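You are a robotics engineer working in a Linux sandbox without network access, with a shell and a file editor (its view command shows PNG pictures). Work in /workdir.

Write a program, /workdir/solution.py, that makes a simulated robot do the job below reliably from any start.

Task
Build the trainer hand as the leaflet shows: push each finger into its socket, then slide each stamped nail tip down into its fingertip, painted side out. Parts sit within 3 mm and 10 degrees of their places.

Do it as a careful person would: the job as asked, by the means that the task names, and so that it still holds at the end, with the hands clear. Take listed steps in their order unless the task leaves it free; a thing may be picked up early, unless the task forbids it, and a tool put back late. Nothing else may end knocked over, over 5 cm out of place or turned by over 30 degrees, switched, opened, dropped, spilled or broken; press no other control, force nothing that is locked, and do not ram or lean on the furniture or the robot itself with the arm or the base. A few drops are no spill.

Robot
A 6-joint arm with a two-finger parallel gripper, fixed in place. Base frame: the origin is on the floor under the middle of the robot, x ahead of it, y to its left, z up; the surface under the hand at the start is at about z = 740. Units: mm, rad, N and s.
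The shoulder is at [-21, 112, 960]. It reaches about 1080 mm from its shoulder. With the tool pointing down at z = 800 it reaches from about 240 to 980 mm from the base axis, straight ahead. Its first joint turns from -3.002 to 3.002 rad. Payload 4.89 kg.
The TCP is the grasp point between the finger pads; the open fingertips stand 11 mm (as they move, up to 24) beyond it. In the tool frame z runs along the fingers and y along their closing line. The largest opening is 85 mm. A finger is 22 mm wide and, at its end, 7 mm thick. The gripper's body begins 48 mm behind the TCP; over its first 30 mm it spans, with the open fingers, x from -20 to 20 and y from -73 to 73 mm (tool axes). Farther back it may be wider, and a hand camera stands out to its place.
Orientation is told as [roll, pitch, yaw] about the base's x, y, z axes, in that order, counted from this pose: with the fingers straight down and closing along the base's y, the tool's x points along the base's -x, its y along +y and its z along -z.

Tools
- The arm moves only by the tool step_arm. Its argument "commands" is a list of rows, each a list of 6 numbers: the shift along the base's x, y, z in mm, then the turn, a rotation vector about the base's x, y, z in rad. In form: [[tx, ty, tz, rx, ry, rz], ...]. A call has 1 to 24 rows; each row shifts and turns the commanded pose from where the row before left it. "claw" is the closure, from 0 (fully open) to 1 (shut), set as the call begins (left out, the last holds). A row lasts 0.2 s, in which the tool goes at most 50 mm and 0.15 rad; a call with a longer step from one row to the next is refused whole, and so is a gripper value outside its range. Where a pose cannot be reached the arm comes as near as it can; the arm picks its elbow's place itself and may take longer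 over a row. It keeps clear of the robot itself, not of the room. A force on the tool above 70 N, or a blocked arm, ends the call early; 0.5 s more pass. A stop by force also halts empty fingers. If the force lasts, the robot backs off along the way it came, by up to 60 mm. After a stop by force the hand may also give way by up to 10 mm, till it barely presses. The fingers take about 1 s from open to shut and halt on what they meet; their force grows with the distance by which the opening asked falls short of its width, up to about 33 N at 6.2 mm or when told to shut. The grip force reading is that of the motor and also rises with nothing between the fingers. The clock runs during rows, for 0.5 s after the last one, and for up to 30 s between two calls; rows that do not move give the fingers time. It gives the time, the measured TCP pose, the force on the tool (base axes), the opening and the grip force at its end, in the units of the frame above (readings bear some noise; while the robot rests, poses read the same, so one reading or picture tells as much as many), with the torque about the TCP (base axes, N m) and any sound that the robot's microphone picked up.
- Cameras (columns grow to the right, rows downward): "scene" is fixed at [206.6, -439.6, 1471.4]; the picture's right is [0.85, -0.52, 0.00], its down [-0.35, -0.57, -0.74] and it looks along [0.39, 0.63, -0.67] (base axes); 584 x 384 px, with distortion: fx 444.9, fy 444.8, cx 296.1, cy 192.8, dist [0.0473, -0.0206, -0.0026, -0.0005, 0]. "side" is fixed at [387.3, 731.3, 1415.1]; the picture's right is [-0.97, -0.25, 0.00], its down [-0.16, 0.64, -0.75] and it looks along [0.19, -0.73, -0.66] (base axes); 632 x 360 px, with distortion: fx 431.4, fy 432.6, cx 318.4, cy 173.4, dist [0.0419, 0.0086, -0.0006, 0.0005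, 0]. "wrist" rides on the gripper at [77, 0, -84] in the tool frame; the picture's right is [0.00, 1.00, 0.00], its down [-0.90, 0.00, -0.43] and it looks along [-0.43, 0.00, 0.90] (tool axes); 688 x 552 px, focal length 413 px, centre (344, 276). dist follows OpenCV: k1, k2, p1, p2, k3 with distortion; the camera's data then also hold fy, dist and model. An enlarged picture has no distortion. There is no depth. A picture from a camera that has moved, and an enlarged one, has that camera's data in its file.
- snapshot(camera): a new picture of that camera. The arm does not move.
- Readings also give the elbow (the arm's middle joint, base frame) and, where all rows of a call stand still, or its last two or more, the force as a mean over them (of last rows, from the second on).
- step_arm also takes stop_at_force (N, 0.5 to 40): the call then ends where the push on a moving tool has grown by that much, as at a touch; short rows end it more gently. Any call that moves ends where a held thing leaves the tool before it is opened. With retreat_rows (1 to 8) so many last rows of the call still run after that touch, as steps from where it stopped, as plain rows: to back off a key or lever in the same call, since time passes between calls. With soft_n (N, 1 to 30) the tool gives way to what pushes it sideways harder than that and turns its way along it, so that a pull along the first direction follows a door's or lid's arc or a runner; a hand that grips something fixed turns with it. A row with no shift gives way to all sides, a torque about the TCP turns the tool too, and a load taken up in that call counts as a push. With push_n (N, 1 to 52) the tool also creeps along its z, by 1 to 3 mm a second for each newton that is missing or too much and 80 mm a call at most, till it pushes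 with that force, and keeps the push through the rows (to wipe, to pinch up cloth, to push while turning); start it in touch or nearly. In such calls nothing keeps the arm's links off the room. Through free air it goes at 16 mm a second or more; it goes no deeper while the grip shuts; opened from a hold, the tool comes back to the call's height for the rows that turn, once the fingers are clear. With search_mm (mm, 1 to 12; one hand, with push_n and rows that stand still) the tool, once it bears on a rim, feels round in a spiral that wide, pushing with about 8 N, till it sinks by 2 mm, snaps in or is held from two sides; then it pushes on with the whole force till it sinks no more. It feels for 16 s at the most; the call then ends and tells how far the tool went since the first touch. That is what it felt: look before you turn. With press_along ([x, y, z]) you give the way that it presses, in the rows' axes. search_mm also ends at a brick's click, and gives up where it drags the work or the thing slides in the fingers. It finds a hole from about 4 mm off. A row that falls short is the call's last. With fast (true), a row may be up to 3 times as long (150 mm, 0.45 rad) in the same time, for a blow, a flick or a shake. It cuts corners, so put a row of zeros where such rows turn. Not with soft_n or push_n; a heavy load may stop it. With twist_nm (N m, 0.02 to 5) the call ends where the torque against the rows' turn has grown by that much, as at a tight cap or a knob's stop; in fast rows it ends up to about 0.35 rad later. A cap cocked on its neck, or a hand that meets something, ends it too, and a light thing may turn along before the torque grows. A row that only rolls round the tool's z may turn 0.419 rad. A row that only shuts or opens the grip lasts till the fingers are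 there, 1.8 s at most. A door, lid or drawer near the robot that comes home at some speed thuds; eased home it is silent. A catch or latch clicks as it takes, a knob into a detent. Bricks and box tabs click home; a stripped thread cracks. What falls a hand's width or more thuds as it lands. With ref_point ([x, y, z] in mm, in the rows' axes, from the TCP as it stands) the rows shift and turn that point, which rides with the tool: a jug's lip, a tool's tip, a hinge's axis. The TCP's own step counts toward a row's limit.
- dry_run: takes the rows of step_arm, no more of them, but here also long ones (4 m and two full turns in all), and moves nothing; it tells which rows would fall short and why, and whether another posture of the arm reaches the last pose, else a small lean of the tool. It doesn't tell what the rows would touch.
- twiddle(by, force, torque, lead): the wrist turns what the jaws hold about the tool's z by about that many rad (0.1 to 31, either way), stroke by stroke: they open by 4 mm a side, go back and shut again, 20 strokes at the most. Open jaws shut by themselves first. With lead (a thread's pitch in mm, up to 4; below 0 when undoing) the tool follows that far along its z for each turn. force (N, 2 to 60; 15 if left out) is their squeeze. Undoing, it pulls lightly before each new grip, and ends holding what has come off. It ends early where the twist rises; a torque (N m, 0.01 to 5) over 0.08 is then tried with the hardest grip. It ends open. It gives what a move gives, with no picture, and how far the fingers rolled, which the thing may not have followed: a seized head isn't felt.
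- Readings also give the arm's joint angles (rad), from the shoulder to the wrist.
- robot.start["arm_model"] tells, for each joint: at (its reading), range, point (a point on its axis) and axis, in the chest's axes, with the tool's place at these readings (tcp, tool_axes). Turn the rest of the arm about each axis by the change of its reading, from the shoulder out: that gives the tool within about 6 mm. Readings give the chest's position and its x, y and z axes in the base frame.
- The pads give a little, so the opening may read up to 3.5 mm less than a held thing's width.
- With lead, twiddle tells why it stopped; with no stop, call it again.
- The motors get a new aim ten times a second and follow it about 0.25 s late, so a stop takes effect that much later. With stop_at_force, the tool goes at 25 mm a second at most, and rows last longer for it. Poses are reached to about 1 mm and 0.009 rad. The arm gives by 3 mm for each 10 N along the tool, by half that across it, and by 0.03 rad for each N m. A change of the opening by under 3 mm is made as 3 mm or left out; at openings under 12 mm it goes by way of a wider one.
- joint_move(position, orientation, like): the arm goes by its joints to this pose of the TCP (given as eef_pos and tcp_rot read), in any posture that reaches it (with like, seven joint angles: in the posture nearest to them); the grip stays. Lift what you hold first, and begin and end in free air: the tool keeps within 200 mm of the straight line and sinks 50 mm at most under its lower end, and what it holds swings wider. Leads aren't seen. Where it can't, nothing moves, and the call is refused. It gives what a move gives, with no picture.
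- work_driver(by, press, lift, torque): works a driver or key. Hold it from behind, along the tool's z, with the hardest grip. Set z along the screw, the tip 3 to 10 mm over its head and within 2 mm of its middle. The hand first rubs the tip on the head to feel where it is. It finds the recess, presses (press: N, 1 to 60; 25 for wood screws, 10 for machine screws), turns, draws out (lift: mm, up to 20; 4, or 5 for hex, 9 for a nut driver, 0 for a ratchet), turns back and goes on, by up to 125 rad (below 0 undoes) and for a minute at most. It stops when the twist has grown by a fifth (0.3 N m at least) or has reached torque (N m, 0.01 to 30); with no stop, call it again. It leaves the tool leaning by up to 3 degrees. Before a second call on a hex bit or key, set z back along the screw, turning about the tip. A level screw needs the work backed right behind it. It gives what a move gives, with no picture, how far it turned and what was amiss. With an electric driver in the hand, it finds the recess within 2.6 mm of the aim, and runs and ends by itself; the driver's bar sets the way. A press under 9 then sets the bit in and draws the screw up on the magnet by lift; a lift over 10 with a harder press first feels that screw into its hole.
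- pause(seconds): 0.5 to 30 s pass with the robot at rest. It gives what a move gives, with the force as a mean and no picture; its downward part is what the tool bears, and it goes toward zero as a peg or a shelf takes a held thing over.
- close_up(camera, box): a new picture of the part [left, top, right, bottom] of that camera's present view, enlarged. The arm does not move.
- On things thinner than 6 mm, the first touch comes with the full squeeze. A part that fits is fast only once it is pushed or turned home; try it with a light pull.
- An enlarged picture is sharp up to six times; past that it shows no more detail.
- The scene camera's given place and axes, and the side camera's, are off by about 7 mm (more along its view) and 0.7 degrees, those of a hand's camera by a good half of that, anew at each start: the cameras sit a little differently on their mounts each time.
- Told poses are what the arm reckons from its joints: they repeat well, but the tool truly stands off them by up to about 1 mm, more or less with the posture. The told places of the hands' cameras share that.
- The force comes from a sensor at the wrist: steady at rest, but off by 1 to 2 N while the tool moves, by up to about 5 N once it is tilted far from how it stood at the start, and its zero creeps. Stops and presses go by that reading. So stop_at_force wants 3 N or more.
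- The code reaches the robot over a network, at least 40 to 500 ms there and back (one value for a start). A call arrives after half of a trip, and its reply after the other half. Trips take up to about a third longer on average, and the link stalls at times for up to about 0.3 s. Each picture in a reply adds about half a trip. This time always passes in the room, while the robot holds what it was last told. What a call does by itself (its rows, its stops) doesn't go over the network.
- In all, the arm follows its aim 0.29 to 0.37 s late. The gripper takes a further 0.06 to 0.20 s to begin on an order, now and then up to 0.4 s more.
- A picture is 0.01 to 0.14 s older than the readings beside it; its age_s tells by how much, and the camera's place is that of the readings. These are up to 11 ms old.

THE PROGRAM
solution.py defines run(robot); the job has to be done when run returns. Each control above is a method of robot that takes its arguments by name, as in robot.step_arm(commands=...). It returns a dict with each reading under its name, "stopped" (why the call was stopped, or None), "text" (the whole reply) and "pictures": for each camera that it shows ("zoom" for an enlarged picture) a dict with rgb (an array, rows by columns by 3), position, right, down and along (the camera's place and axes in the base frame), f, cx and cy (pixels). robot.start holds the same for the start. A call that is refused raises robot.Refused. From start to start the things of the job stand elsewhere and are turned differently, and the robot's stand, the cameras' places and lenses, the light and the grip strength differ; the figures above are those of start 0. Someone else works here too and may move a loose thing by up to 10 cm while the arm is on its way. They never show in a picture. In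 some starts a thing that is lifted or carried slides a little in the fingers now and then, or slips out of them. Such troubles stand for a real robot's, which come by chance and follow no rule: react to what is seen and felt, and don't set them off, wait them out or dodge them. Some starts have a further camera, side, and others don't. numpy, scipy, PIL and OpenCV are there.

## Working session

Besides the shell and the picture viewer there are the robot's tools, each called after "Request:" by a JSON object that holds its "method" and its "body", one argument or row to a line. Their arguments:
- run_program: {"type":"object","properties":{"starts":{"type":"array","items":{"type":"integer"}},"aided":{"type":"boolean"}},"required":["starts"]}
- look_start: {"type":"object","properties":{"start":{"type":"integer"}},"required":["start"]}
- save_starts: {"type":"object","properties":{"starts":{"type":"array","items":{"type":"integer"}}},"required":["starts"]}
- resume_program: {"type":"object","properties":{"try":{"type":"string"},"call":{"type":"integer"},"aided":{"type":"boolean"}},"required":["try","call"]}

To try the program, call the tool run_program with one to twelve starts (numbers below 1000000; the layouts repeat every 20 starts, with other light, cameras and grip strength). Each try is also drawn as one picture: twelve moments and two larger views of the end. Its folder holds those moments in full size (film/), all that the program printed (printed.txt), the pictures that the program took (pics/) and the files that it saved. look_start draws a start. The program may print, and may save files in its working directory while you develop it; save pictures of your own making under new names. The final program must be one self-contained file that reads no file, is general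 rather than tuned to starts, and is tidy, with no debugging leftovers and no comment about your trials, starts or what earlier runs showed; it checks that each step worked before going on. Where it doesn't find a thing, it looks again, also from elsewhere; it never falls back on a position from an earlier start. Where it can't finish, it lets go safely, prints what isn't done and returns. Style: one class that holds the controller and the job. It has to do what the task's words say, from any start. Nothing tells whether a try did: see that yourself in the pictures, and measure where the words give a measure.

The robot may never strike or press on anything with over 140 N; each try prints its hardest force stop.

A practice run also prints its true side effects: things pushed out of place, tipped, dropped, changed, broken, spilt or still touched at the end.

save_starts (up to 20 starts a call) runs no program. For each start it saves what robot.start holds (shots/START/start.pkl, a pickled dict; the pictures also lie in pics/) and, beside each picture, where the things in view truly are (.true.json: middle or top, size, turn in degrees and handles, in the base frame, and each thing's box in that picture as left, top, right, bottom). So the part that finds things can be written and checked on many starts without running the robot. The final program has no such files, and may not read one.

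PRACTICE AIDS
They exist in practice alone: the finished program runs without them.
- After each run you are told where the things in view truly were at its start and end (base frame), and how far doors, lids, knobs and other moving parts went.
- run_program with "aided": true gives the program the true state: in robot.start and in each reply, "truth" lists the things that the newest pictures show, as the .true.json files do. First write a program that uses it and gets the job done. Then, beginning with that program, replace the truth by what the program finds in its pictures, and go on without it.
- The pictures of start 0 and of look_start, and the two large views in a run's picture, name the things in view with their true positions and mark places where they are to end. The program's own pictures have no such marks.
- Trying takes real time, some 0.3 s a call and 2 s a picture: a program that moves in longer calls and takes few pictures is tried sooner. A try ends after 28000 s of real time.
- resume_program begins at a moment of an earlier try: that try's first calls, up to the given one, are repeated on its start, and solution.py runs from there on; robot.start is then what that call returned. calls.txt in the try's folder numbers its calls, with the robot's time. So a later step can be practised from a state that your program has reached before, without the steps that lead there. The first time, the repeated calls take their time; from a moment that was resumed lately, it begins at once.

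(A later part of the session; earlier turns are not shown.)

Request:
{"method": "run_program", "body": {
  "starts": [1016,1017,1018,1019,1020,1021,1022,1023,1024,1025,1026,1027]
}}

```text
start 1016: the program ran to its end; ended at 505 s after 269 calls; force stops 0; side effects: none; picture: runs/039_start1016/film.png
truly, at the start (base frame, mm): trainer long finger middle [625.0, 364.0, 798.0], turned -76.0 degrees; trainer thumb middle [690.0, 320.0, 758.0], turned 27.0 degrees; trainer medium finger middle [625.0, 280.0, 791.0], turned -112.0 degrees; trainer little finger middle [625.0, 238.0, 784.0], turned -82.0 degrees; trainer medium finger middle [625.0, 196.0, 791.0], turned -65.0 degrees; blue swirl nail tip middle [623.0, -31.0, 765.0], turned -90.0 degrees; white snowflake nail tip middle [623.0, -73.0, 765.0], turned -90.0 degrees; blue swirl nail tip middle [623.0, -115.0, 765.0], turned -90.0 degrees; teal penguin nail tip middle [623.0, -157.0, 765.0], turned -90.0 degrees; blue swirl nail tip middle [623.0, -199.0, 765.0], turned -90.0 degrees; trainer palm middle [645.0, 81.0, 798.0], turned -90.0 degrees; blue parts board middle [645.0, 80.0, 752.0], turned -90.0 degrees; trainer hand leaflet middle [952.0, 56.0, 873.0], turned -89.0 degrees
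truly, at the end (base frame, mm): trainer long finger middle [645.0, 88.0, 882.0], turned -90.0 degrees; trainer thumb middle [646.0, 144.0, 829.0], turned -90.0 degrees; trainer medium finger middle [645.0, 62.0, 875.0], turned -90.0 degrees; trainer little finger middle [645.0, 36.0, 868.0], turned -90.0 degrees; trainer medium finger middle [646.0, 113.0, 875.0], turned -90.0 degrees; blue swirl nail tip middle [640.0, 113.0, 920.0], turned -91.0 degrees; white snowflake nail tip middle [639.0, 62.0, 920.0], turned -90.0 degrees; blue swirl nail tip middle [639.0, 88.0, 934.0], turned -92.0 degrees; teal penguin nail tip middle [640.0, 144.0, 862.0], turned -90.0 degrees; blue swirl nail tip middle [640.0, 36.0, 906.0], turned -90.0 degrees; trainer palm middle [645.0, 81.0, 798.0], turned -90.0 degrees; blue parts board middle [645.0, 80.0, 752.0], turned -90.0 degrees

start 1017: the program ran to its end; ended at 570 s after 288 calls; force stops 0; side effects: none; picture: runs/039_start1017/film.png
truly, at the start (base frame, mm): trainer long finger middle [575.0, 314.0, 798.0], turned -76.0 degrees; trainer thumb middle [617.0, 336.0, 758.0], turned -137.0 degrees; trainer medium finger middle [575.0, 230.0, 791.0], turned -112.0 degrees; trainer little finger middle [575.0, 188.0, 784.0], turned -82.0 degrees; trainer medium finger middle [575.0, 146.0, 791.0], turned -65.0 degrees; blue swirl nail tip middle [573.0, -81.0, 765.0], turned -90.0 degrees; white snowflake nail tip middle [573.0, -123.0, 765.0], turned -90.0 degrees; blue swirl nail tip middle [573.0, -165.0, 765.0], turned -90.0 degrees; teal penguin nail tip middle [573.0, -207.0, 765.0], turned -90.0 degrees; blue swirl nail tip middle [573.0, -249.0, 765.0], turned -90.0 degrees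; trainer palm middle [595.0, 31.0, 798.0], turned -90.0 degrees; blue parts board middle [595.0, 30.0, 752.0], turned -90.0 degrees
truly, at the end (base frame, mm): trainer long finger middle [596.0, 38.0, 882.0], turned -90.0 degrees; trainer thumb middle [595.0, 94.0, 829.0], turned -90.0 degrees; trainer medium finger middle [595.0, 12.0, 875.0], turned -90.0 degrees; trainer little finger middle [596.0, -13.0, 868.0], turned -90.0 degrees; trainer medium finger middle [595.0, 64.0, 875.0], turned -90.0 degrees; blue swirl nail tip middle [590.0, 63.0, 920.0], turned -90.0 degrees; white snowflake nail tip middle [590.0, 12.0, 920.0], turned -90.0 degrees; blue swirl nail tip middle [590.0, 38.0, 934.0], turned -90.0 degrees; teal penguin nail tip middle [590.0, 94.0, 862.0], turned -89.0 degrees; blue swirl nail tip middle [590.0, -14.0, 906.0], turned -90.0 degrees; trainer palm middle [595.0, 31.0, 798.0], turned -90.0 degrees; blue parts board middle [595.0, 30.0, 752.0], turned -90.0 degrees

start 1018: the program ran to its end; ended at 573 s after 293 calls; force stops 0; side effects: none; picture: runs/039_start1018/film.png
truly, at the start (base frame, mm): trainer long finger middle [725.0, 364.0, 798.0], turned -76.0 degrees; trainer thumb middle [806.0, 334.0, 758.0], turned 137.0 degrees; trainer medium finger middle [725.0, 280.0, 791.0], turned -112.0 degrees; trainer little finger middle [725.0, 238.0, 784.0], turned -82.0 degrees; trainer medium finger middle [725.0, 196.0, 791.0], turned -65.0 degrees; blue swirl nail tip middle [723.0, -31.0, 765.0], turned -90.0 degrees; white snowflake nail tip middle [723.0, -73.0, 765.0], turned -90.0 degrees; blue swirl nail tip middle [723.0, -115.0, 765.0], turned -90.0 degrees; teal penguin nail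 tip middle [723.0, -157.0, 765.0], turned -90.0 degrees; blue swirl nail tip middle [723.0, -199.0, 765.0], turned -90.0 degrees
truly, at the end (base frame, mm): trainer long finger middle [746.0, 88.0, 882.0], turned -90.0 degrees; trainer thumb middle [746.0, 144.0, 829.0], turned -89.0 degrees; trainer medium finger middle [746.0, 62.0, 875.0], turned -90.0 degrees; trainer little finger middle [746.0, 36.0, 868.0], turned -90.0 degrees; trainer medium finger middle [746.0, 113.0, 875.0], turned -89.0 degrees; blue swirl nail tip middle [740.0, 113.0, 920.0], turned -89.0 degrees; white snowflake nail tip middle [740.0, 62.0, 920.0], turned -91.0 degrees; blue swirl nail tip middle [740.0, 88.0, 934.0], turned -90.0 degrees; teal penguin nail tip middle [740.0, 143.0, 862.0], turned -89.0 degrees; blue swirl nail tip middle [740.0, 36.0, 906.0], turned -90.0 degrees; trainer palm middle [745.0, 81.0, 798.0], turned -90.0 degrees; blue parts board middle [745.0, 80.0, 752.0], turned -90.0 degrees

start 1019: the program ran to its end; ended at 606 s after 295 calls; force stops 0; side effects: none; picture: runs/039_start1019/film.png
truly, at the start (base frame, mm): trainer long finger middle [575.0, 264.0, 798.0], turned -76.0 degrees; trainer thumb middle [516.0, 96.0, 758.0], turned 160.0 degrees; trainer medium finger middle [575.0, 180.0, 791.0], turned -112.0 degrees; trainer little finger middle [575.0, 138.0, 784.0], turned -82.0 degrees; trainer medium finger middle [575.0, 96.0, 791.0], turned -65.0 degrees; blue swirl nail tip middle [573.0, -131.0, 765.0], turned -90.0 degrees; white snowflake nail tip middle [573.0, -173.0, 765.0], turned -90.0 degrees; blue swirl nail tip middle [573.0, -215.0, 765.0], turned -90.0 degrees; teal penguin nail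 tip middle [573.0, -257.0, 765.0], turned -90.0 degrees; blue swirl nail tip middle [573.0, -299.0, 765.0], turned -90.0 degrees; brass leg middle [395.0, 670.0, 782.0], turned 90.0 degrees
truly, at the end (base frame, mm): trainer long finger middle [595.0, -12.0, 882.0], turned -90.0 degrees; trainer thumb middle [596.0, 44.0, 829.0], turned -90.0 degrees; trainer medium finger middle [595.0, -38.0, 875.0], turned -90.0 degrees; trainer little finger middle [595.0, -64.0, 868.0], turned -90.0 degrees; trainer medium finger middle [595.0, 14.0, 875.0], turned -90.0 degrees; blue swirl nail tip middle [589.0, 13.0, 920.0], turned -90.0 degrees; white snowflake nail tip middle [589.0, -38.0, 920.0], turned -90.0 degrees; blue swirl nail tip middle [590.0, -12.0, 934.0], turned -89.0 degrees; teal penguin nail tip middle [590.0, 44.0, 862.0], turned -90.0 degrees; blue swirl nail tip middle [590.0, -64.0, 906.0], turned -90.0 degrees; trainer palm middle [595.0, -19.0, 798.0], turned -90.0 degrees; blue parts board middle [595.0, -20.0, 752.0], turned -90.0 degrees

start 1020: the program ran to its end; ended at 633 s after 315 calls; force stops 0; side effects: none; picture: runs/039_start1020/film.png
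truly, at the start (base frame, mm): trainer long finger middle [575.0, 364.0, 798.0], turned -76.0 degrees; trainer thumb middle [531.0, 339.0, 758.0], turned -51.0 degrees; trainer medium finger middle [575.0, 280.0, 791.0], turned -112.0 degrees; trainer little finger middle [575.0, 238.0, 784.0], turned -82.0 degrees; trainer medium finger middle [575.0, 196.0, 791.0], turned -65.0 degrees; blue swirl nail tip middle [573.0, -31.0, 765.0], turned -90.0 degrees; white snowflake nail tip middle [573.0, -73.0, 765.0], turned -90.0 degrees; blue swirl nail tip middle [573.0, -115.0, 765.0], turned -90.0 degrees; teal penguin nail tip middle [573.0, -157.0, 765.0], turned -90.0 degrees; blue swirl nail tip middle [573.0, -199.0, 765.0], turned -90.0 degrees; trainer palm middle [595.0, 81.0, 798.0], turned -90.0 degrees; blue parts board middle [595.0, 80.0, 752.0], turned -90.0 degrees
truly, at the end (base frame, mm): trainer long finger middle [596.0, 88.0, 882.0], turned -91.0 degrees; trainer thumb middle [596.0, 145.0, 829.0], turned -89.0 degrees; trainer medium finger middle [596.0, 62.0, 875.0], turned -90.0 degrees; trainer little finger middle [595.0, 37.0, 868.0], turned -90.0 degrees; trainer medium finger middle [595.0, 114.0, 875.0], turned -89.0 degrees; blue swirl nail tip middle [590.0, 113.0, 920.0], turned -89.0 degrees; white snowflake nail tip middle [590.0, 62.0, 920.0], turned -91.0 degrees; blue swirl nail tip middle [590.0, 89.0, 934.0], turned -91.0 degrees; teal penguin nail tip middle [590.0, 145.0, 862.0], turned -89.0 degrees; blue swirl nail tip middle [590.0, 37.0, 906.0], turned -91.0 degrees; trainer palm middle [595.0, 81.0, 798.0], turned -90.0 degrees; blue parts board middle [595.0, 80.0, 752.0], turned -90.0 degrees; trainer hand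 leaflet middle [862.0, 113.0, 873.0], turned -80.0 degrees
Setback: the thumb is no longer where it was

start 1021: the program ran to its end; ended at 539 s after 285 calls; force stops 0; side effects: none; picture: runs/039_start1021/film.png
truly, at the start (base frame, mm): trainer long finger middle [625.0, 314.0, 798.0], turned -76.0 degrees; trainer thumb middle [705.0, 307.0, 758.0], turned -74.0 degrees; trainer medium finger middle [625.0, 230.0, 791.0], turned -112.0 degrees; trainer little finger middle [625.0, 188.0, 784.0], turned -82.0 degrees; trainer medium finger middle [625.0, 146.0, 791.0], turned -65.0 degrees; blue swirl nail tip middle [623.0, -81.0, 765.0], turned -90.0 degrees; white snowflake nail tip middle [623.0, -123.0, 765.0], turned -90.0 degrees; blue swirl nail tip middle [623.0, -165.0, 765.0], turned -90.0 degrees; teal penguin nail tip middle [623.0, -207.0, 765.0], turned -90.0 degrees; blue swirl nail tip middle [623.0, -249.0, 765.0], turned -90.0 degrees; trainer palm middle [645.0, 31.0, 798.0], turned -90.0 degrees
truly, at the end (base frame, mm): trainer long finger middle [646.0, 38.0, 882.0], turned -90.0 degrees; trainer thumb middle [646.0, 94.0, 829.0], turned -90.0 degrees; trainer medium finger middle [646.0, 12.0, 875.0], turned -90.0 degrees; trainer little finger middle [646.0, -13.0, 868.0], turned -90.0 degrees; trainer medium finger middle [645.0, 63.0, 875.0], turned -90.0 degrees; blue swirl nail tip middle [640.0, 63.0, 920.0], turned -90.0 degrees; white snowflake nail tip middle [640.0, 12.0, 920.0], turned -91.0 degrees; blue swirl nail tip middle [640.0, 38.0, 934.0], turned -90.0 degrees; teal penguin nail tip middle [640.0, 94.0, 862.0], turned -90.0 degrees; blue swirl nail tip middle [640.0,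 -14.0, 906.0], turned -90.0 degrees; trainer palm middle [645.0, 31.0, 798.0], turned -90.0 degrees; blue parts board middle [645.0, 30.0, 752.0], turned -90.0 degrees

start 1022: the program ran to its end; ended at 525 s after 269 calls; force stops 0; side effects: none; picture: runs/039_start1022/film.png
truly, at the start (base frame, mm): trainer long finger middle [575.0, 414.0, 798.0], turned -76.0 degrees; trainer thumb middle [519.0, 344.0, 758.0], turned -134.0 degrees; trainer medium finger middle [575.0, 330.0, 791.0], turned -112.0 degrees; trainer little finger middle [575.0, 288.0, 784.0], turned -82.0 degrees; trainer medium finger middle [575.0, 246.0, 791.0], turned -65.0 degrees; blue swirl nail tip middle [573.0, 19.0, 765.0], turned -90.0 degrees; white snowflake nail tip middle [573.0, -23.0, 765.0], turned -90.0 degrees; blue swirl nail tip middle [573.0, -65.0, 765.0], turned -90.0 degrees; teal penguin nail tip middle [573.0, -107.0, 765.0], turned -90.0 degrees; blue swirl nail tip middle [573.0, -149.0, 765.0], turned -90.0 degrees
truly, at the end (base frame, mm): trainer long finger middle [596.0, 138.0, 882.0], turned -91.0 degrees; trainer thumb middle [596.0, 194.0, 829.0], turned -90.0 degrees; trainer medium finger middle [596.0, 112.0, 875.0], turned -90.0 degrees; trainer little finger middle [595.0, 87.0, 868.0], turned -90.0 degrees; trainer medium finger middle [596.0, 164.0, 875.0], turned -90.0 degrees; blue swirl nail tip middle [590.0, 163.0, 920.0], turned -90.0 degrees; white snowflake nail tip middle [590.0, 112.0, 920.0], turned -91.0 degrees; blue swirl nail tip middle [590.0, 138.0, 934.0], turned -91.0 degrees; teal penguin nail tip middle [590.0, 194.0, 862.0], turned -90.0 degrees; blue swirl nail tip middle [589.0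, 87.0, 906.0], turned -90.0 degrees; trainer palm middle [595.0, 131.0, 798.0], turned -90.0 degrees; blue parts board middle [595.0, 130.0, 752.0], turned -90.0 degrees; trainer hand leaflet middle [863.0, 81.0, 873.0], turned -102.0 degrees

start 1023: the program ran to its end; ended at 578 s after 292 calls; force stops 0; side effects: none; picture: runs/039_start1023/film.png
truly, at the start (base frame, mm): trainer long finger middle [575.0, 464.0, 798.0], turned -76.0 degrees; trainer thumb middle [615.0, 440.0, 758.0], turned -162.0 degrees; trainer medium finger middle [575.0, 380.0, 791.0], turned -112.0 degrees; trainer little finger middle [575.0, 338.0, 784.0], turned -82.0 degrees; trainer medium finger middle [575.0, 296.0, 791.0], turned -65.0 degrees; blue swirl nail tip middle [573.0, 69.0, 765.0], turned -90.0 degrees; white snowflake nail tip middle [573.0, 27.0, 765.0], turned -90.0 degrees; blue swirl nail tip middle [573.0, -15.0, 765.0], turned -90.0 degrees; teal penguin nail tip middle [573.0, -57.0, 765.0], turned -90.0 degrees; blue swirl nail tip middle [573.0, -99.0, 765.0], turned -90.0 degrees; trainer palm middle [595.0, 181.0, 798.0], turned -90.0 degrees; blue parts board middle [595.0, 180.0, 752.0], turned -90.0 degrees
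truly, at the end (base frame, mm): trainer long finger middle [595.0, 188.0, 882.0], turned -91.0 degrees; trainer thumb middle [596.0, 244.0, 829.0], turned -88.0 degrees; trainer medium finger middle [595.0, 162.0, 875.0], turned -90.0 degrees; trainer little finger middle [595.0, 136.0, 868.0], turned -90.0 degrees; trainer medium finger middle [596.0, 214.0, 875.0], turned -90.0 degrees; blue swirl nail tip middle [590.0, 213.0, 920.0], turned -90.0 degrees; white snowflake nail tip middle [590.0, 162.0, 920.0], turned -91.0 degrees; blue swirl nail tip middle [590.0, 187.0, 934.0], turned -90.0 degrees; teal penguin nail tip middle [590.0, 244.0, 862.0], turned -88.0 degrees; blue swirl nail tip middle [590.0, 136.0, 906.0], turned -90.0 degrees; trainer palm middle [595.0, 181.0, 798.0], turned -90.0 degrees; blue parts board middle [595.0, 180.0, 752.0], turned -90.0 degrees; trainer hand leaflet middle [877.0, 197.0, 873.0], turned -98.0 degrees

start 1024: the program ran to its end; ended at 543 s after 292 calls; force stops 0; side effects: none; picture: runs/039_start1024/film.png
truly, at the start (base frame, mm): trainer long finger middle [575.0, 314.0, 798.0], turned -76.0 degrees; trainer thumb middle [515.0, 190.0, 758.0], turned 28.0 degrees; trainer medium finger middle [575.0, 230.0, 791.0], turned -112.0 degrees; trainer little finger middle [575.0, 188.0, 784.0], turned -82.0 degrees; trainer medium finger middle [575.0, 146.0, 791.0], turned -65.0 degrees; blue swirl nail tip middle [573.0, -81.0, 765.0], turned -90.0 degrees; white snowflake nail tip middle [573.0, -123.0, 765.0], turned -90.0 degrees; blue swirl nail tip middle [573.0, -165.0, 765.0], turned -90.0 degrees; teal penguin nail tip middle [573.0, -207.0, 765.0], turned -90.0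 degrees; blue swirl nail tip middle [573.0, -249.0, 765.0], turned -90.0 degrees; trainer palm middle [595.0, 31.0, 798.0], turned -90.0 degrees; blue parts board middle [595.0, 30.0, 752.0], turned -90.0 degrees
truly, at the end (base frame, mm): trainer long finger middle [596.0, 38.0, 882.0], turned -90.0 degrees; trainer thumb middle [595.0, 94.0, 829.0], turned -91.0 degrees; trainer medium finger middle [595.0, 12.0, 875.0], turned -90.0 degrees; trainer little finger middle [596.0, -14.0, 868.0], turned -91.0 degrees; trainer medium finger middle [595.0, 64.0, 875.0], turned -90.0 degrees; blue swirl nail tip middle [590.0, 64.0, 920.0], turned -91.0 degrees; white snowflake nail tip middle [590.0, 12.0, 920.0], turned -90.0 degrees; blue swirl nail tip middle [590.0, 38.0, 934.0], turned -90.0 degrees; teal penguin nail tip middle [590.0, 95.0, 862.0], turned -90.0 degrees; blue swirl nail tip middle [590.0, -14.0, 906.0], turned -91.0 degrees; trainer palm middle [595.0, 31.0, 798.0], turned -90.0 degrees; blue parts board middle [595.0, 30.0, 752.0], turned -90.0 degrees

start 1025: the program ran to its end; ended at 610 s after 306 calls; force stops 0; side effects: none; picture: runs/039_start1025/film.png
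truly, at the start (base frame, mm): trainer long finger middle [625.0, 364.0, 798.0], turned -76.0 degrees; trainer thumb middle [714.0, 306.0, 758.0], turned 136.0 degrees; trainer medium finger middle [625.0, 280.0, 791.0], turned -112.0 degrees; trainer little finger middle [625.0, 238.0, 784.0], turned -82.0 degrees; trainer medium finger middle [625.0, 196.0, 791.0], turned -65.0 degrees; blue swirl nail tip middle [623.0, -31.0, 765.0], turned -90.0 degrees; white snowflake nail tip middle [623.0, -73.0, 765.0], turned -90.0 degrees; blue swirl nail tip middle [623.0, -115.0, 765.0], turned -90.0 degrees; teal penguin nail tip middle [623.0, -157.0, 765.0], turned -90.0 degrees; blue swirl nail tip middle [623.0, -199.0, 765.0], turned -90.0 degrees; brass leg middle [445.0, 770.0, 782.0], turned 90.0 degrees; wrist cushion middle [509.0, 753.0, 759.0], turned -88.0 degrees
truly, at the end (base frame, mm): trainer long finger middle [645.0, 88.0, 882.0], turned -90.0 degrees; trainer thumb middle [646.0, 145.0, 829.0], turned -90.0 degrees; trainer medium finger middle [645.0, 62.0, 875.0], turned -90.0 degrees; trainer little finger middle [645.0, 37.0, 868.0], turned -90.0 degrees; trainer medium finger middle [645.0, 114.0, 875.0], turned -90.0 degrees; blue swirl nail tip middle [640.0, 114.0, 920.0], turned -90.0 degrees; white snowflake nail tip middle [640.0, 62.0, 920.0], turned -90.0 degrees; blue swirl nail tip middle [640.0, 88.0, 934.0], turned -91.0 degrees; teal penguin nail tip middle [640.0, 145.0, 862.0], turned -90.0 degrees; blue swirl nail tip middle [640.0, 36.0, 906.0], turned -90.0 degrees; trainer palm middle [645.0, 81.0, 798.0], turned -90.0 degrees; blue parts board middle [645.0, 80.0, 752.0], turned -90.0 degrees
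Setback: the thumb is no longer where it was

start 1026: the program ran to its end; ended at 616 s after 288 calls; force stops 0; side effects: none; picture: runs/039_start1026/film.png
truly, at the start (base frame, mm): trainer long finger middle [725.0, 364.0, 798.0], turned -76.0 degrees; trainer thumb middle [685.0, 344.0, 758.0], turned -31.0 degrees; trainer medium finger middle [725.0, 280.0, 791.0], turned -112.0 degrees; trainer little finger middle [725.0, 238.0, 784.0], turned -82.0 degrees; trainer medium finger middle [725.0, 196.0, 791.0], turned -65.0 degrees; blue swirl nail tip middle [723.0, -31.0, 765.0], turned -90.0 degrees; white snowflake nail tip middle [723.0, -73.0, 765.0], turned -90.0 degrees; blue swirl nail tip middle [723.0, -115.0, 765.0], turned -90.0 degrees; teal penguin nail tip middle [723.0, -157.0, 765.0], turned -90.0 degrees; blue swirl nail tip middle [723.0, -199.0, 765.0], turned -90.0 degrees
truly, at the end (base frame, mm): trainer long finger middle [745.0, 88.0, 882.0], turned -90.0 degrees; trainer thumb middle [745.0, 144.0, 829.0], turned -90.0 degrees; trainer medium finger middle [745.0, 62.0, 875.0], turned -90.0 degrees; trainer little finger middle [745.0, 37.0, 868.0], turned -90.0 degrees; trainer medium finger middle [745.0, 114.0, 875.0], turned -90.0 degrees; blue swirl nail tip middle [740.0, 114.0, 920.0], turned -90.0 degrees; white snowflake nail tip middle [739.0, 62.0, 920.0], turned -90.0 degrees; blue swirl nail tip middle [740.0, 88.0, 934.0], turned -90.0 degrees; teal penguin nail tip middle [740.0, 144.0, 862.0], turned -90.0 degrees; blue swirl nail tip middle [740.0, 36.0, 906.0], turned -89.0 degrees; trainer palm middle [745.0, 81.0, 798.0], turned -90.0 degrees; blue parts board middle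 [745.0, 80.0, 752.0], turned -90.0 degrees; trainer hand leaflet middle [1012.0, 147.0, 873.0], turned -92.0 degrees

start 1027: the program ran to its end; ended at 621 s after 270 calls; force stops 0; side effects: none; picture: runs/039_start1027/film.png
truly, at the start (base frame, mm): trainer long finger middle [725.0, 364.0, 798.0], turned -76.0 degrees; trainer thumb middle [815.0, 432.0, 750.0], turned 74.0 degrees; trainer medium finger middle [725.0, 280.0, 791.0], turned -112.0 degrees; trainer little finger middle [725.0, 238.0, 784.0], turned -82.0 degrees; trainer medium finger middle [725.0, 196.0, 791.0], turned -65.0 degrees; blue swirl nail tip middle [723.0, -31.0, 765.0], turned -90.0 degrees; white snowflake nail tip middle [723.0, -73.0, 765.0], turned -90.0 degrees; blue swirl nail tip middle [723.0, -115.0, 765.0], turned -90.0 degrees; teal penguin nail tip middle [723.0, -157.0, 765.0], turned -90.0 degrees; blue swirl nail tip middle [723.0, -199.0, 765.0], turned -90.0 degrees; brass leg middle [545.0, 770.0, 782.0], turned 90.0 degrees; wrist cushion middle [609.0, 753.0, 759.0], turned -88.0 degrees
truly, at the end (base frame, mm): trainer long finger middle [746.0, 88.0, 882.0], turned -90.0 degrees; trainer thumb middle [745.0, 144.0, 829.0], turned -90.0 degrees; trainer medium finger middle [745.0, 62.0, 875.0], turned -90.0 degrees; trainer little finger middle [745.0, 36.0, 868.0], turned -90.0 degrees; trainer medium finger middle [746.0, 113.0, 875.0], turned -90.0 degrees; blue swirl nail tip middle [740.0, 113.0, 920.0], turned -90.0 degrees; white snowflake nail tip middle [739.0, 62.0, 920.0], turned -90.0 degrees; blue swirl nail tip middle [740.0, 88.0, 934.0], turned -90.0 degrees; teal penguin nail tip middle [740.0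, 144.0, 862.0], turned -90.0 degrees; blue swirl nail tip middle [740.0, 36.0, 906.0], turned -90.0 degrees; trainer palm middle [745.0, 81.0, 798.0], turned -90.0 degrees; blue parts board middle [745.0, 80.0, 752.0], turned -90.0 degrees
```

Request:
{"method": "run_program", "body": {
  "starts": [52008,52009,52010,52011,52012,52013,52014,52015,730001,730006,730017,730019]
}}

```text
start 52008: the program ran to its end; ended at 574 s after 289 calls; force stops 0; side effects: none; picture: runs/040_start52008/film.png
truly, at the start (base frame, mm): trainer long finger middle [725.0, 264.0, 798.0], turned -76.0 degrees; trainer thumb middle [787.0, 259.0, 758.0], turned -61.0 degrees; trainer medium finger middle [725.0, 180.0, 791.0], turned -112.0 degrees; trainer little finger middle [725.0, 138.0, 784.0], turned -82.0 degrees; trainer medium finger middle [725.0, 96.0, 791.0], turned -65.0 degrees; blue swirl nail tip middle [723.0, -131.0, 765.0], turned -90.0 degrees; white snowflake nail tip middle [723.0, -173.0, 765.0], turned -90.0 degrees; blue swirl nail tip middle [723.0, -215.0, 765.0], turned -90.0 degrees; teal penguin nail tip middle [723.0, -257.0, 765.0], turned -90.0 degrees; blue swirl nail tip middle [723.0, -299.0, 765.0], turned -90.0 degrees
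truly, at the end (base frame, mm): trainer long finger middle [745.0, -12.0, 882.0], turned -90.0 degrees; trainer thumb middle [746.0, 44.0, 829.0], turned -90.0 degrees; trainer medium finger middle [745.0, -38.0, 875.0], turned -90.0 degrees; trainer little finger middle [746.0, -63.0, 868.0], turned -90.0 degrees; trainer medium finger middle [745.0, 14.0, 875.0], turned -90.0 degrees; blue swirl nail tip middle [740.0, 14.0, 920.0], turned -90.0 degrees; white snowflake nail tip middle [739.0, -38.0, 920.0], turned -90.0 degrees; blue swirl nail tip middle [740.0, -12.0, 934.0], turned -90.0 degrees; teal penguin nail tip middle [740.0, 45.0, 862.0], turned -90.0 degrees; blue swirl nail tip middle [740.0, -63.0, 906.0], turned -90.0 degrees; trainer palm middle [745.0, -19.0, 798.0], turned -90.0 degrees; blue parts board middle [745.0, -20.0, 752.0], turned -90.0 degrees

start 52009: the program ran to its end; ended at 651 s after 292 calls; force stops 0; side effects: none; picture: runs/040_start52009/film.png
truly, at the start (base frame, mm): trainer long finger middle [625.0, 264.0, 798.0], turned -76.0 degrees; trainer thumb middle [580.0, 194.0, 758.0], turned 171.0 degrees; trainer medium finger middle [625.0, 180.0, 791.0], turned -112.0 degrees; trainer little finger middle [625.0, 138.0, 784.0], turned -82.0 degrees; trainer medium finger middle [625.0, 96.0, 791.0], turned -65.0 degrees; blue swirl nail tip middle [623.0, -131.0, 765.0], turned -90.0 degrees; white snowflake nail tip middle [623.0, -173.0, 765.0], turned -90.0 degrees; blue swirl nail tip middle [623.0, -215.0, 765.0], turned -90.0 degrees; teal penguin nail tip middle [623.0, -257.0, 765.0], turned -90.0 degrees; blue swirl nail tip middle [623.0, -299.0, 765.0], turned -90.0 degrees
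truly, at the end (base frame, mm): trainer long finger middle [646.0, -12.0, 882.0], turned -90.0 degrees; trainer thumb middle [646.0, 44.0, 829.0], turned -90.0 degrees; trainer medium finger middle [646.0, -38.0, 875.0], turned -90.0 degrees; trainer little finger middle [646.0, -63.0, 868.0], turned -90.0 degrees; trainer medium finger middle [646.0, 14.0, 875.0], turned -90.0 degrees; blue swirl nail tip middle [640.0, 14.0, 920.0], turned -90.0 degrees; white snowflake nail tip middle [640.0, -38.0, 920.0], turned -90.0 degrees; blue swirl nail tip middle [640.0, -12.0, 934.0], turned -90.0 degrees; teal penguin nail tip middle [640.0, 45.0, 862.0], turned -91.0 degrees; blue swirl nail tip middle [641.0, -64.0, 906.0], turned -90.0 degrees; trainer palm middle [645.0, -19.0, 798.0], turned -90.0 degrees; blue parts board middle [645.0, -20.0, 752.0], turned -90.0 degrees

start 52010: the program ran to its end; ended at 795 s after 375 calls; force stops 0; side effects: none; picture: runs/040_start52010/film.png
truly, at the start (base frame, mm): trainer long finger middle [575.0, 364.0, 798.0], turned -76.0 degrees; trainer thumb middle [655.0, 324.0, 758.0], turned 160.0 degrees; trainer medium finger middle [575.0, 280.0, 791.0], turned -112.0 degrees; trainer little finger middle [575.0, 238.0, 784.0], turned -82.0 degrees; trainer medium finger middle [575.0, 196.0, 791.0], turned -65.0 degrees; blue swirl nail tip middle [573.0, -31.0, 765.0], turned -90.0 degrees; white snowflake nail tip middle [573.0, -73.0, 765.0], turned -90.0 degrees; blue swirl nail tip middle [573.0, -115.0, 765.0], turned -90.0 degrees; teal penguin nail tip middle [573.0, -157.0, 765.0], turned -90.0 degrees; blue swirl nail tip middle [573.0, -199.0, 765.0], turned -90.0 degrees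; trainer palm middle [595.0, 81.0, 798.0], turned -90.0 degrees; blue parts board middle [595.0, 80.0, 752.0], turned -90.0 degrees
truly, at the end (base frame, mm): trainer long finger middle [596.0, 87.0, 882.0], turned -90.0 degrees; trainer thumb middle [596.0, 144.0, 829.0], turned -90.0 degrees; trainer medium finger middle [596.0, 62.0, 875.0], turned -90.0 degrees; trainer little finger middle [596.0, 37.0, 868.0], turned -90.0 degrees; trainer medium finger middle [596.0, 113.0, 875.0], turned -90.0 degrees; blue swirl nail tip middle [590.0, 113.0, 920.0], turned -90.0 degrees; white snowflake nail tip middle [590.0, 19.0, 764.0], turned -13.0 degrees; blue swirl nail tip middle [590.0, 87.0, 934.0], turned -90.0 degrees; teal penguin nail tip middle [590.0, 144.0, 862.0], turned -90.0 degrees; blue swirl nail tip middle [590.0, 36.0, 906.0], turned -90.0 degrees; trainer palm middle [595.0, 81.0, 798.0], turned -90.0 degrees; blue parts board middle [595.0, 80.0, 752.0], turned -90.0 degrees
Setback: the white snowflake nail tip slipped out of the jaws
Setback: something is in the way
Setback: something is in the way
Setback: something is in the way
Setback: something is in the way
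Setback: the white snowflake nail tip is not where it was put
Setback: something is in the way
Setback: something is in the way
Not done: the white snowflake nail tip (ring)

start 52011: the program ran to its end; ended at 652 s after 305 calls; force stops 0; side effects: none; picture: runs/040_start52011/film.png
truly, at the start (base frame, mm): trainer long finger middle [525.0, 414.0, 798.0], turned -76.0 degrees; trainer thumb middle [563.0, 485.0, 750.0], turned -106.0 degrees; trainer medium finger middle [525.0, 330.0, 791.0], turned -112.0 degrees; trainer little finger middle [525.0, 288.0, 784.0], turned -82.0 degrees; trainer medium finger middle [525.0, 246.0, 791.0], turned -65.0 degrees; blue swirl nail tip middle [523.0, 19.0, 765.0], turned -90.0 degrees; white snowflake nail tip middle [523.0, -23.0, 765.0], turned -90.0 degrees; blue swirl nail tip middle [523.0, -65.0, 765.0], turned -90.0 degrees; teal penguin nail tip middle [523.0, -107.0, 765.0], turned -90.0 degrees; blue swirl nail tip middle [523.0, -149.0, 765.0], turned -90.0 degrees; trainer palm middle [545.0, 131.0, 798.0], turned -90.0 degrees; blue parts board middle [545.0, 130.0, 752.0], turned -90.0 degrees
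truly, at the end (base frame, mm): trainer long finger middle [545.0, 138.0, 882.0], turned -90.0 degrees; trainer thumb middle [545.0, 194.0, 829.0], turned -90.0 degrees; trainer medium finger middle [545.0, 112.0, 875.0], turned -90.0 degrees; trainer little finger middle [546.0, 86.0, 868.0], turned -90.0 degrees; trainer medium finger middle [545.0, 164.0, 875.0], turned -90.0 degrees; blue swirl nail tip middle [539.0, 164.0, 920.0], turned -90.0 degrees; white snowflake nail tip middle [540.0, 112.0, 920.0], turned -90.0 degrees; blue swirl nail tip middle [540.0, 138.0, 934.0], turned -90.0 degrees; teal penguin nail tip middle [540.0, 195.0, 862.0], turned -90.0 degrees; blue swirl nail tip middle [540.0, 86.0, 906.0], turned -90.0 degrees; trainer palm middle [545.0, 131.0, 798.0], turned -90.0 degrees; blue parts board middle [545.0, 130.0, 752.0], turned -90.0 degrees; trainer hand leaflet middle [812.0, 131.0, 873.0], turned -75.0 degrees

start 52012: the program ran to its end; ended at 554 s after 289 calls; force stops 0; side effects: none; picture: runs/040_start52012/film.png
truly, at the start (base frame, mm): trainer long finger middle [625.0, 414.0, 798.0], turned -76.0 degrees; trainer thumb middle [704.0, 422.0, 758.0], turned 146.0 degrees; trainer medium finger middle [625.0, 330.0, 791.0], turned -112.0 degrees; trainer little finger middle [625.0, 288.0, 784.0], turned -82.0 degrees; trainer medium finger middle [625.0, 246.0, 791.0], turned -65.0 degrees; blue swirl nail tip middle [623.0, 19.0, 765.0], turned -90.0 degrees; white snowflake nail tip middle [623.0, -23.0, 765.0], turned -90.0 degrees; blue swirl nail tip middle [623.0, -65.0, 765.0], turned -90.0 degrees; teal penguin nail tip middle [623.0, -107.0, 765.0], turned -90.0 degrees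; blue swirl nail tip middle [623.0, -149.0, 765.0], turned -90.0 degrees
truly, at the end (base frame, mm): trainer long finger middle [645.0, 138.0, 882.0], turned -90.0 degrees; trainer thumb middle [645.0, 194.0, 829.0], turned -89.0 degrees; trainer medium finger middle [646.0, 112.0, 875.0], turned -90.0 degrees; trainer little finger middle [645.0, 87.0, 868.0], turned -90.0 degrees; trainer medium finger middle [645.0, 163.0, 875.0], turned -90.0 degrees; blue swirl nail tip middle [640.0, 163.0, 920.0], turned -90.0 degrees; white snowflake nail tip middle [640.0, 112.0, 920.0], turned -90.0 degrees; blue swirl nail tip middle [639.0, 138.0, 934.0], turned -90.0 degrees; teal penguin nail tip middle [639.0, 194.0, 862.0], turned -89.0 degrees; blue swirl nail tip middle [640.0, 87.0, 906.0], turned -90.0 degrees; trainer palm middle [645.0, 131.0, 798.0], turned -90.0 degrees; blue parts board middle [645.0, 130.0, 752.0], turned -90.0 degrees; trainer hand leaflet middle [928.0, 160.0, 873.0], turned -95.0 degrees

start 52013: the program ran to its end; ended at 605 s after 316 calls; force stops 0; side effects: none; picture: runs/040_start52013/film.png
truly, at the start (base frame, mm): trainer long finger middle [725.0, 264.0, 798.0], turned -76.0 degrees; trainer thumb middle [681.0, 184.0, 758.0], turned 28.0 degrees; trainer medium finger middle [725.0, 180.0, 791.0], turned -112.0 degrees; trainer little finger middle [725.0, 138.0, 784.0], turned -82.0 degrees; trainer medium finger middle [725.0, 96.0, 791.0], turned -65.0 degrees; blue swirl nail tip middle [723.0, -131.0, 765.0], turned -90.0 degrees; white snowflake nail tip middle [723.0, -173.0, 765.0], turned -90.0 degrees; blue swirl nail tip middle [723.0, -215.0, 765.0], turned -90.0 degrees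; teal penguin nail tip middle [723.0, -257.0, 765.0], turned -90.0 degrees; blue swirl nail tip middle [723.0, -299.0, 765.0], turned -90.0 degrees; trainer palm middle [745.0, -19.0, 798.0], turned -90.0 degrees; blue parts board middle [745.0, -20.0, 752.0], turned -90.0 degrees
truly, at the end (base frame, mm): trainer long finger middle [745.0, -12.0, 882.0], turned -90.0 degrees; trainer thumb middle [745.0, 45.0, 829.0], turned -90.0 degrees; trainer medium finger middle [745.0, -38.0, 875.0], turned -90.0 degrees; trainer little finger middle [745.0, -63.0, 868.0], turned -90.0 degrees; trainer medium finger middle [745.0, 14.0, 875.0], turned -90.0 degrees; blue swirl nail tip middle [739.0, 14.0, 920.0], turned -90.0 degrees; white snowflake nail tip middle [739.0, -38.0, 920.0], turned -90.0 degrees; blue swirl nail tip middle [740.0, -12.0, 934.0], turned -90.0 degrees; teal penguin nail tip middle [739.0, 45.0, 862.0], turned -90.0 degrees; blue swirl nail tip middle [740.0, -63.0, 906.0], turned -89.0 degrees; trainer palm middle [745.0, -19.0, 798.0], turned -90.0 degrees; blue parts board middle [745.0, -20.0, 752.0], turned -90.0 degrees; trainer hand leaflet middle [1018.0, -84.0, 873.0], turned -101.0 degrees
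Setback: the thumb is no longer where it was

start 52014: the program ran to its end; ended at 599 s after 327 calls; force stops 0; side effects: none; picture: runs/040_start52014/film.png
truly, at the start (base frame, mm): trainer long finger middle [575.0, 364.0, 798.0], turned -76.0 degrees; trainer thumb middle [503.0, 297.0, 750.0], turned 0.0 degrees; trainer medium finger middle [575.0, 280.0, 791.0], turned -112.0 degrees; trainer little finger middle [575.0, 238.0, 784.0], turned -82.0 degrees; trainer medium finger middle [575.0, 196.0, 791.0], turned -65.0 degrees; blue swirl nail tip middle [573.0, -31.0, 765.0], turned -90.0 degrees; white snowflake nail tip middle [573.0, -73.0, 765.0], turned -90.0 degrees; blue swirl nail tip middle [573.0, -115.0, 765.0], turned -90.0 degrees; teal penguin nail tip middle [573.0, -157.0, 765.0], turned -90.0 degrees; blue swirl nail tip middle [573.0, -199.0, 765.0], turned -90.0 degrees; trainer palm middle [595.0, 81.0, 798.0], turned -90.0 degrees; blue parts board middle [595.0, 80.0, 752.0], turned -90.0 degrees; trainer hand leaflet middle [882.0, 101.0, 873.0], turned -81.0 degrees
truly, at the end (base frame, mm): trainer long finger middle [596.0, 88.0, 882.0], turned -90.0 degrees; trainer thumb middle [596.0, 144.0, 829.0], turned -90.0 degrees; trainer medium finger middle [595.0, 62.0, 875.0], turned -90.0 degrees; trainer little finger middle [596.0, 36.0, 868.0], turned -90.0 degrees; trainer medium finger middle [595.0, 113.0, 875.0], turned -90.0 degrees; blue swirl nail tip middle [590.0, 113.0, 920.0], turned -90.0 degrees; white snowflake nail tip middle [590.0, 62.0, 920.0], turned -91.0 degrees; blue swirl nail tip middle [591.0, 88.0, 934.0], turned -90.0 degrees; teal penguin nail tip middle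 [590.0, 144.0, 862.0], turned -90.0 degrees; blue swirl nail tip middle [590.0, 36.0, 906.0], turned -90.0 degrees; trainer palm middle [595.0, 81.0, 798.0], turned -90.0 degrees; blue parts board middle [595.0, 80.0, 752.0], turned -90.0 degrees; trainer hand leaflet middle [882.0, 101.0, 873.0], turned -81.0 degrees
Setback: the thumb is no longer where it was

start 52015: the program ran to its end; ended at 98 s after 59 calls; force stops 0; side effects: none; picture: runs/040_start52015/film.png
truly, at the start (base frame, mm): trainer long finger middle [625.0, 364.0, 798.0], turned -76.0 degrees; trainer thumb middle [670.0, 335.0, 758.0], turned -155.0 degrees; trainer medium finger middle [625.0, 280.0, 791.0], turned -112.0 degrees; trainer little finger middle [625.0, 238.0, 784.0], turned -82.0 degrees; trainer medium finger middle [625.0, 196.0, 791.0], turned -65.0 degrees; blue swirl nail tip middle [623.0, -31.0, 765.0], turned -90.0 degrees; white snowflake nail tip middle [623.0, -73.0, 765.0], turned -90.0 degrees; blue swirl nail tip middle [623.0, -115.0, 765.0], turned -90.0 degrees; teal penguin nail tip middle [623.0, -157.0, 765.0], turned -90.0 degrees; blue swirl nail tip middle [623.0, -199.0, 765.0], turned -90.0 degrees; trainer palm middle [645.0, 81.0, 798.0], turned -90.0 degrees; blue parts board middle [645.0, 80.0, 752.0], turned -90.0 degrees
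truly, at the end (base frame, mm): trainer long finger middle [625.0, 364.0, 798.0], turned -76.0 degrees; trainer thumb middle [670.0, 335.0, 758.0], turned -155.0 degrees; trainer medium finger middle [625.0, 280.0, 791.0], turned -112.0 degrees; trainer little finger middle [625.0, 238.0, 784.0], turned -82.0 degrees; trainer medium finger middle [645.0, 114.0, 875.0], turned -90.0 degrees; blue swirl nail tip middle [623.0, -31.0, 765.0], turned -90.0 degrees; white snowflake nail tip middle [623.0, -73.0, 765.0], turned -90.0 degrees; blue swirl nail tip middle [623.0, -115.0, 765.0], turned -90.0 degrees; teal penguin nail tip middle [623.0, -157.0, 765.0], turned -90.0 degrees; blue swirl nail tip middle [623.0, -199.0, 765.0], turned -90.0 degrees; trainer palm middle [645.0, 81.0, 798.0], turned -90.0 degrees; blue parts board middle [645.0, 80.0, 752.0], turned -90.0 degrees
Setback: the arm did not get there (None)
Setback: the arm did not get there (None)
Setback: the arm did not get there (None)
Setback: the arm did not get there (None)
Setback: the arm did not get there (None)
Setback: the arm did not get there (None)
Setback: the arm did not get there (None)
Setback: the arm did not get there (None)
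Setback: the arm did not get there (None)
Not done: the thumb (thumb)
Not done: the long finger (middle)
Not done: the medium finger (ring)
Not done: the little finger (little)
Not done: the blue swirl nail tip (index)
Not done: the teal penguin nail tip (thumb)
Not done: the blue swirl nail tip (middle)
Not done: the white snowflake nail tip (ring)
Not done: the blue swirl nail tip (little)

start 730001: the program ran to its end; ended at 539 s after 287 calls; force stops 0; side effects: none; picture: runs/040_start730001/film.png
truly, at the start (base frame, mm): trainer long finger middle [625.0, 314.0, 798.0], turned -76.0 degrees; trainer thumb middle [705.0, 307.0, 758.0], turned -74.0 degrees; trainer medium finger middle [625.0, 230.0, 791.0], turned -112.0 degrees; trainer little finger middle [625.0, 188.0, 784.0], turned -82.0 degrees; trainer medium finger middle [625.0, 146.0, 791.0], turned -65.0 degrees; blue swirl nail tip middle [623.0, -81.0, 765.0], turned -90.0 degrees; white snowflake nail tip middle [623.0, -123.0, 765.0], turned -90.0 degrees; blue swirl nail tip middle [623.0, -165.0, 765.0], turned -90.0 degrees; teal penguin nail tip middle [623.0, -207.0, 765.0], turned -90.0 degrees; blue swirl nail tip middle [623.0, -249.0, 765.0], turned -90.0 degrees; trainer palm middle [645.0, 31.0, 798.0], turned -90.0 degrees
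truly, at the end (base frame, mm): trainer long finger middle [645.0, 38.0, 882.0], turned -90.0 degrees; trainer thumb middle [646.0, 94.0, 829.0], turned -90.0 degrees; trainer medium finger middle [645.0, 12.0, 875.0], turned -90.0 degrees; trainer little finger middle [645.0, -13.0, 868.0], turned -90.0 degrees; trainer medium finger middle [645.0, 63.0, 875.0], turned -90.0 degrees; blue swirl nail tip middle [640.0, 63.0, 920.0], turned -90.0 degrees; white snowflake nail tip middle [640.0, 12.0, 920.0], turned -90.0 degrees; blue swirl nail tip middle [639.0, 38.0, 934.0], turned -90.0 degrees; teal penguin nail tip middle [640.0, 94.0, 862.0], turned -90.0 degrees; blue swirl nail tip middle [640.0, -14.0, 906.0], turned -89.0 degrees; trainer palm middle [645.0, 31.0, 798.0], turned -90.0 degrees; blue parts board middle [645.0, 30.0, 752.0], turned -90.0 degrees

start 730006: the program ran to its end; ended at 583 s after 289 calls; force stops 0; side effects: none; picture: runs/040_start730006/film.png
truly, at the start (base frame, mm): trainer long finger middle [725.0, 364.0, 798.0], turned -76.0 degrees; trainer thumb middle [685.0, 344.0, 758.0], turned -31.0 degrees; trainer medium finger middle [725.0, 280.0, 791.0], turned -112.0 degrees; trainer little finger middle [725.0, 238.0, 784.0], turned -82.0 degrees; trainer medium finger middle [725.0, 196.0, 791.0], turned -65.0 degrees; blue swirl nail tip middle [723.0, -31.0, 765.0], turned -90.0 degrees; white snowflake nail tip middle [723.0, -73.0, 765.0], turned -90.0 degrees; blue swirl nail tip middle [723.0, -115.0, 765.0], turned -90.0 degrees; teal penguin nail tip middle [723.0, -157.0, 765.0], turned -90.0 degrees; blue swirl nail tip middle [723.0, -199.0, 765.0], turned -90.0 degrees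; trainer palm middle [745.0, 81.0, 798.0], turned -90.0 degrees; blue parts board middle [745.0, 80.0, 752.0], turned -90.0 degrees
truly, at the end (base frame, mm): trainer long finger middle [746.0, 88.0, 882.0], turned -90.0 degrees; trainer thumb middle [745.0, 144.0, 829.0], turned -90.0 degrees; trainer medium finger middle [746.0, 62.0, 875.0], turned -90.0 degrees; trainer little finger middle [745.0, 37.0, 868.0], turned -90.0 degrees; trainer medium finger middle [745.0, 113.0, 875.0], turned -90.0 degrees; blue swirl nail tip middle [739.0, 113.0, 920.0], turned -90.0 degrees; white snowflake nail tip middle [740.0, 62.0, 920.0], turned -91.0 degrees; blue swirl nail tip middle [740.0, 88.0, 934.0], turned -89.0 degrees; teal penguin nail tip middle [740.0, 144.0, 862.0], turned -89.0 degrees; blue swirl nail tip middle [740.0, 37.0, 906.0], turned -90.0 degrees; trainer palm middle [745.0, 81.0, 798.0], turned -90.0 degrees; blue parts board middle [745.0, 80.0, 752.0], turned -90.0 degrees; trainer hand leaflet middle [1012.0, 147.0, 873.0], turned -92.0 degrees

start 730017: the program ran to its end; ended at 631 s after 304 calls; force stops 0; side effects: none; picture: runs/040_start730017/film.png
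truly, at the start (base frame, mm): trainer long finger middle [575.0, 314.0, 798.0], turned -76.0 degrees; trainer thumb middle [617.0, 336.0, 758.0], turned -137.0 degrees; trainer medium finger middle [575.0, 230.0, 791.0], turned -112.0 degrees; trainer little finger middle [575.0, 188.0, 784.0], turned -82.0 degrees; trainer medium finger middle [575.0, 146.0, 791.0], turned -65.0 degrees; blue swirl nail tip middle [573.0, -81.0, 765.0], turned -90.0 degrees; white snowflake nail tip middle [573.0, -123.0, 765.0], turned -90.0 degrees; blue swirl nail tip middle [573.0, -165.0, 765.0], turned -90.0 degrees; teal penguin nail tip middle [573.0, -207.0, 765.0], turned -90.0 degrees; blue swirl nail tip middle [573.0, -249.0, 765.0], turned -90.0 degrees; trainer palm middle [595.0, 31.0, 798.0], turned -90.0 degrees
truly, at the end (base frame, mm): trainer long finger middle [595.0, 38.0, 882.0], turned -91.0 degrees; trainer thumb middle [595.0, 94.0, 829.0], turned -90.0 degrees; trainer medium finger middle [596.0, 12.0, 875.0], turned -90.0 degrees; trainer little finger middle [595.0, -14.0, 868.0], turned -90.0 degrees; trainer medium finger middle [596.0, 64.0, 875.0], turned -90.0 degrees; blue swirl nail tip middle [590.0, 63.0, 920.0], turned -90.0 degrees; white snowflake nail tip middle [590.0, 12.0, 920.0], turned -90.0 degrees; blue swirl nail tip middle [590.0, 37.0, 934.0], turned -91.0 degrees; teal penguin nail tip middle [590.0, 94.0, 862.0], turned -89.0 degrees; blue swirl nail tip middle [590.0, -14.0, 906.0], turned -90.0 degrees; trainer palm middle [595.0, 31.0, 798.0], turned -90.0 degrees; blue parts board middle [595.0, 30.0, 752.0], turned -90.0 degrees
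Setback: the teal penguin nail tip slipped out of the jaws

start 730019: the program ran to its end; ended at 929 s after 468 calls; force stops 0; side effects: none; picture: runs/040_start730019/film.png
truly, at the start (base frame, mm): trainer long finger middle [575.0, 264.0, 798.0], turned -76.0 degrees; trainer thumb middle [516.0, 96.0, 758.0], turned 160.0 degrees; trainer medium finger middle [575.0, 180.0, 791.0], turned -112.0 degrees; trainer little finger middle [575.0, 138.0, 784.0], turned -82.0 degrees; trainer medium finger middle [575.0, 96.0, 791.0], turned -65.0 degrees; blue swirl nail tip middle [573.0, -131.0, 765.0], turned -90.0 degrees; white snowflake nail tip middle [573.0, -173.0, 765.0], turned -90.0 degrees; blue swirl nail tip middle [573.0, -215.0, 765.0], turned -90.0 degrees; teal penguin nail tip middle [573.0, -257.0, 765.0], turned -90.0 degrees; blue swirl nail tip middle [573.0, -299.0, 765.0], turned -90.0 degrees
truly, at the end (base frame, mm): trainer long finger middle [595.0, -12.0, 882.0], turned -90.0 degrees; trainer thumb middle [595.0, 45.0, 829.0], turned -90.0 degrees; trainer medium finger middle [596.0, -38.0, 875.0], turned -90.0 degrees; trainer little finger middle [595.0, -64.0, 868.0], turned -90.0 degrees; trainer medium finger middle [596.0, 14.0, 875.0], turned -90.0 degrees; blue swirl nail tip middle [590.0, 13.0, 920.0], turned -90.0 degrees; white snowflake nail tip middle [590.0, -38.0, 920.0], turned -90.0 degrees; blue swirl nail tip middle [589.0, -12.0, 934.0], turned -89.0 degrees; teal penguin nail tip middle [572.0, -131.0, 765.0], turned 90.0 degrees; blue swirl nail tip middle [590.0, -64.0, 906.0], turned -90.0 degrees; trainer palm middle [595.0, -19.0, 798.0], turned -90.0 degrees;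 blue parts board middle [595.0, -20.0, 752.0], turned -90.0 degrees
Setback: the teal penguin nail tip slipped out of the jaws
Setback: there is no room to take the teal penguin nail tip
Setback: the teal penguin nail tip is not where it was put
Setback: there is no room to stand the teal penguin nail tip up
Setback: the teal penguin nail tip does not stand in the rack
Setback: no teal penguin nail tip is to be seen
Setback: no teal penguin nail tip is to be seen
Setback: no teal penguin nail tip is to be seen
Not done: the teal penguin nail tip (thumb)
```

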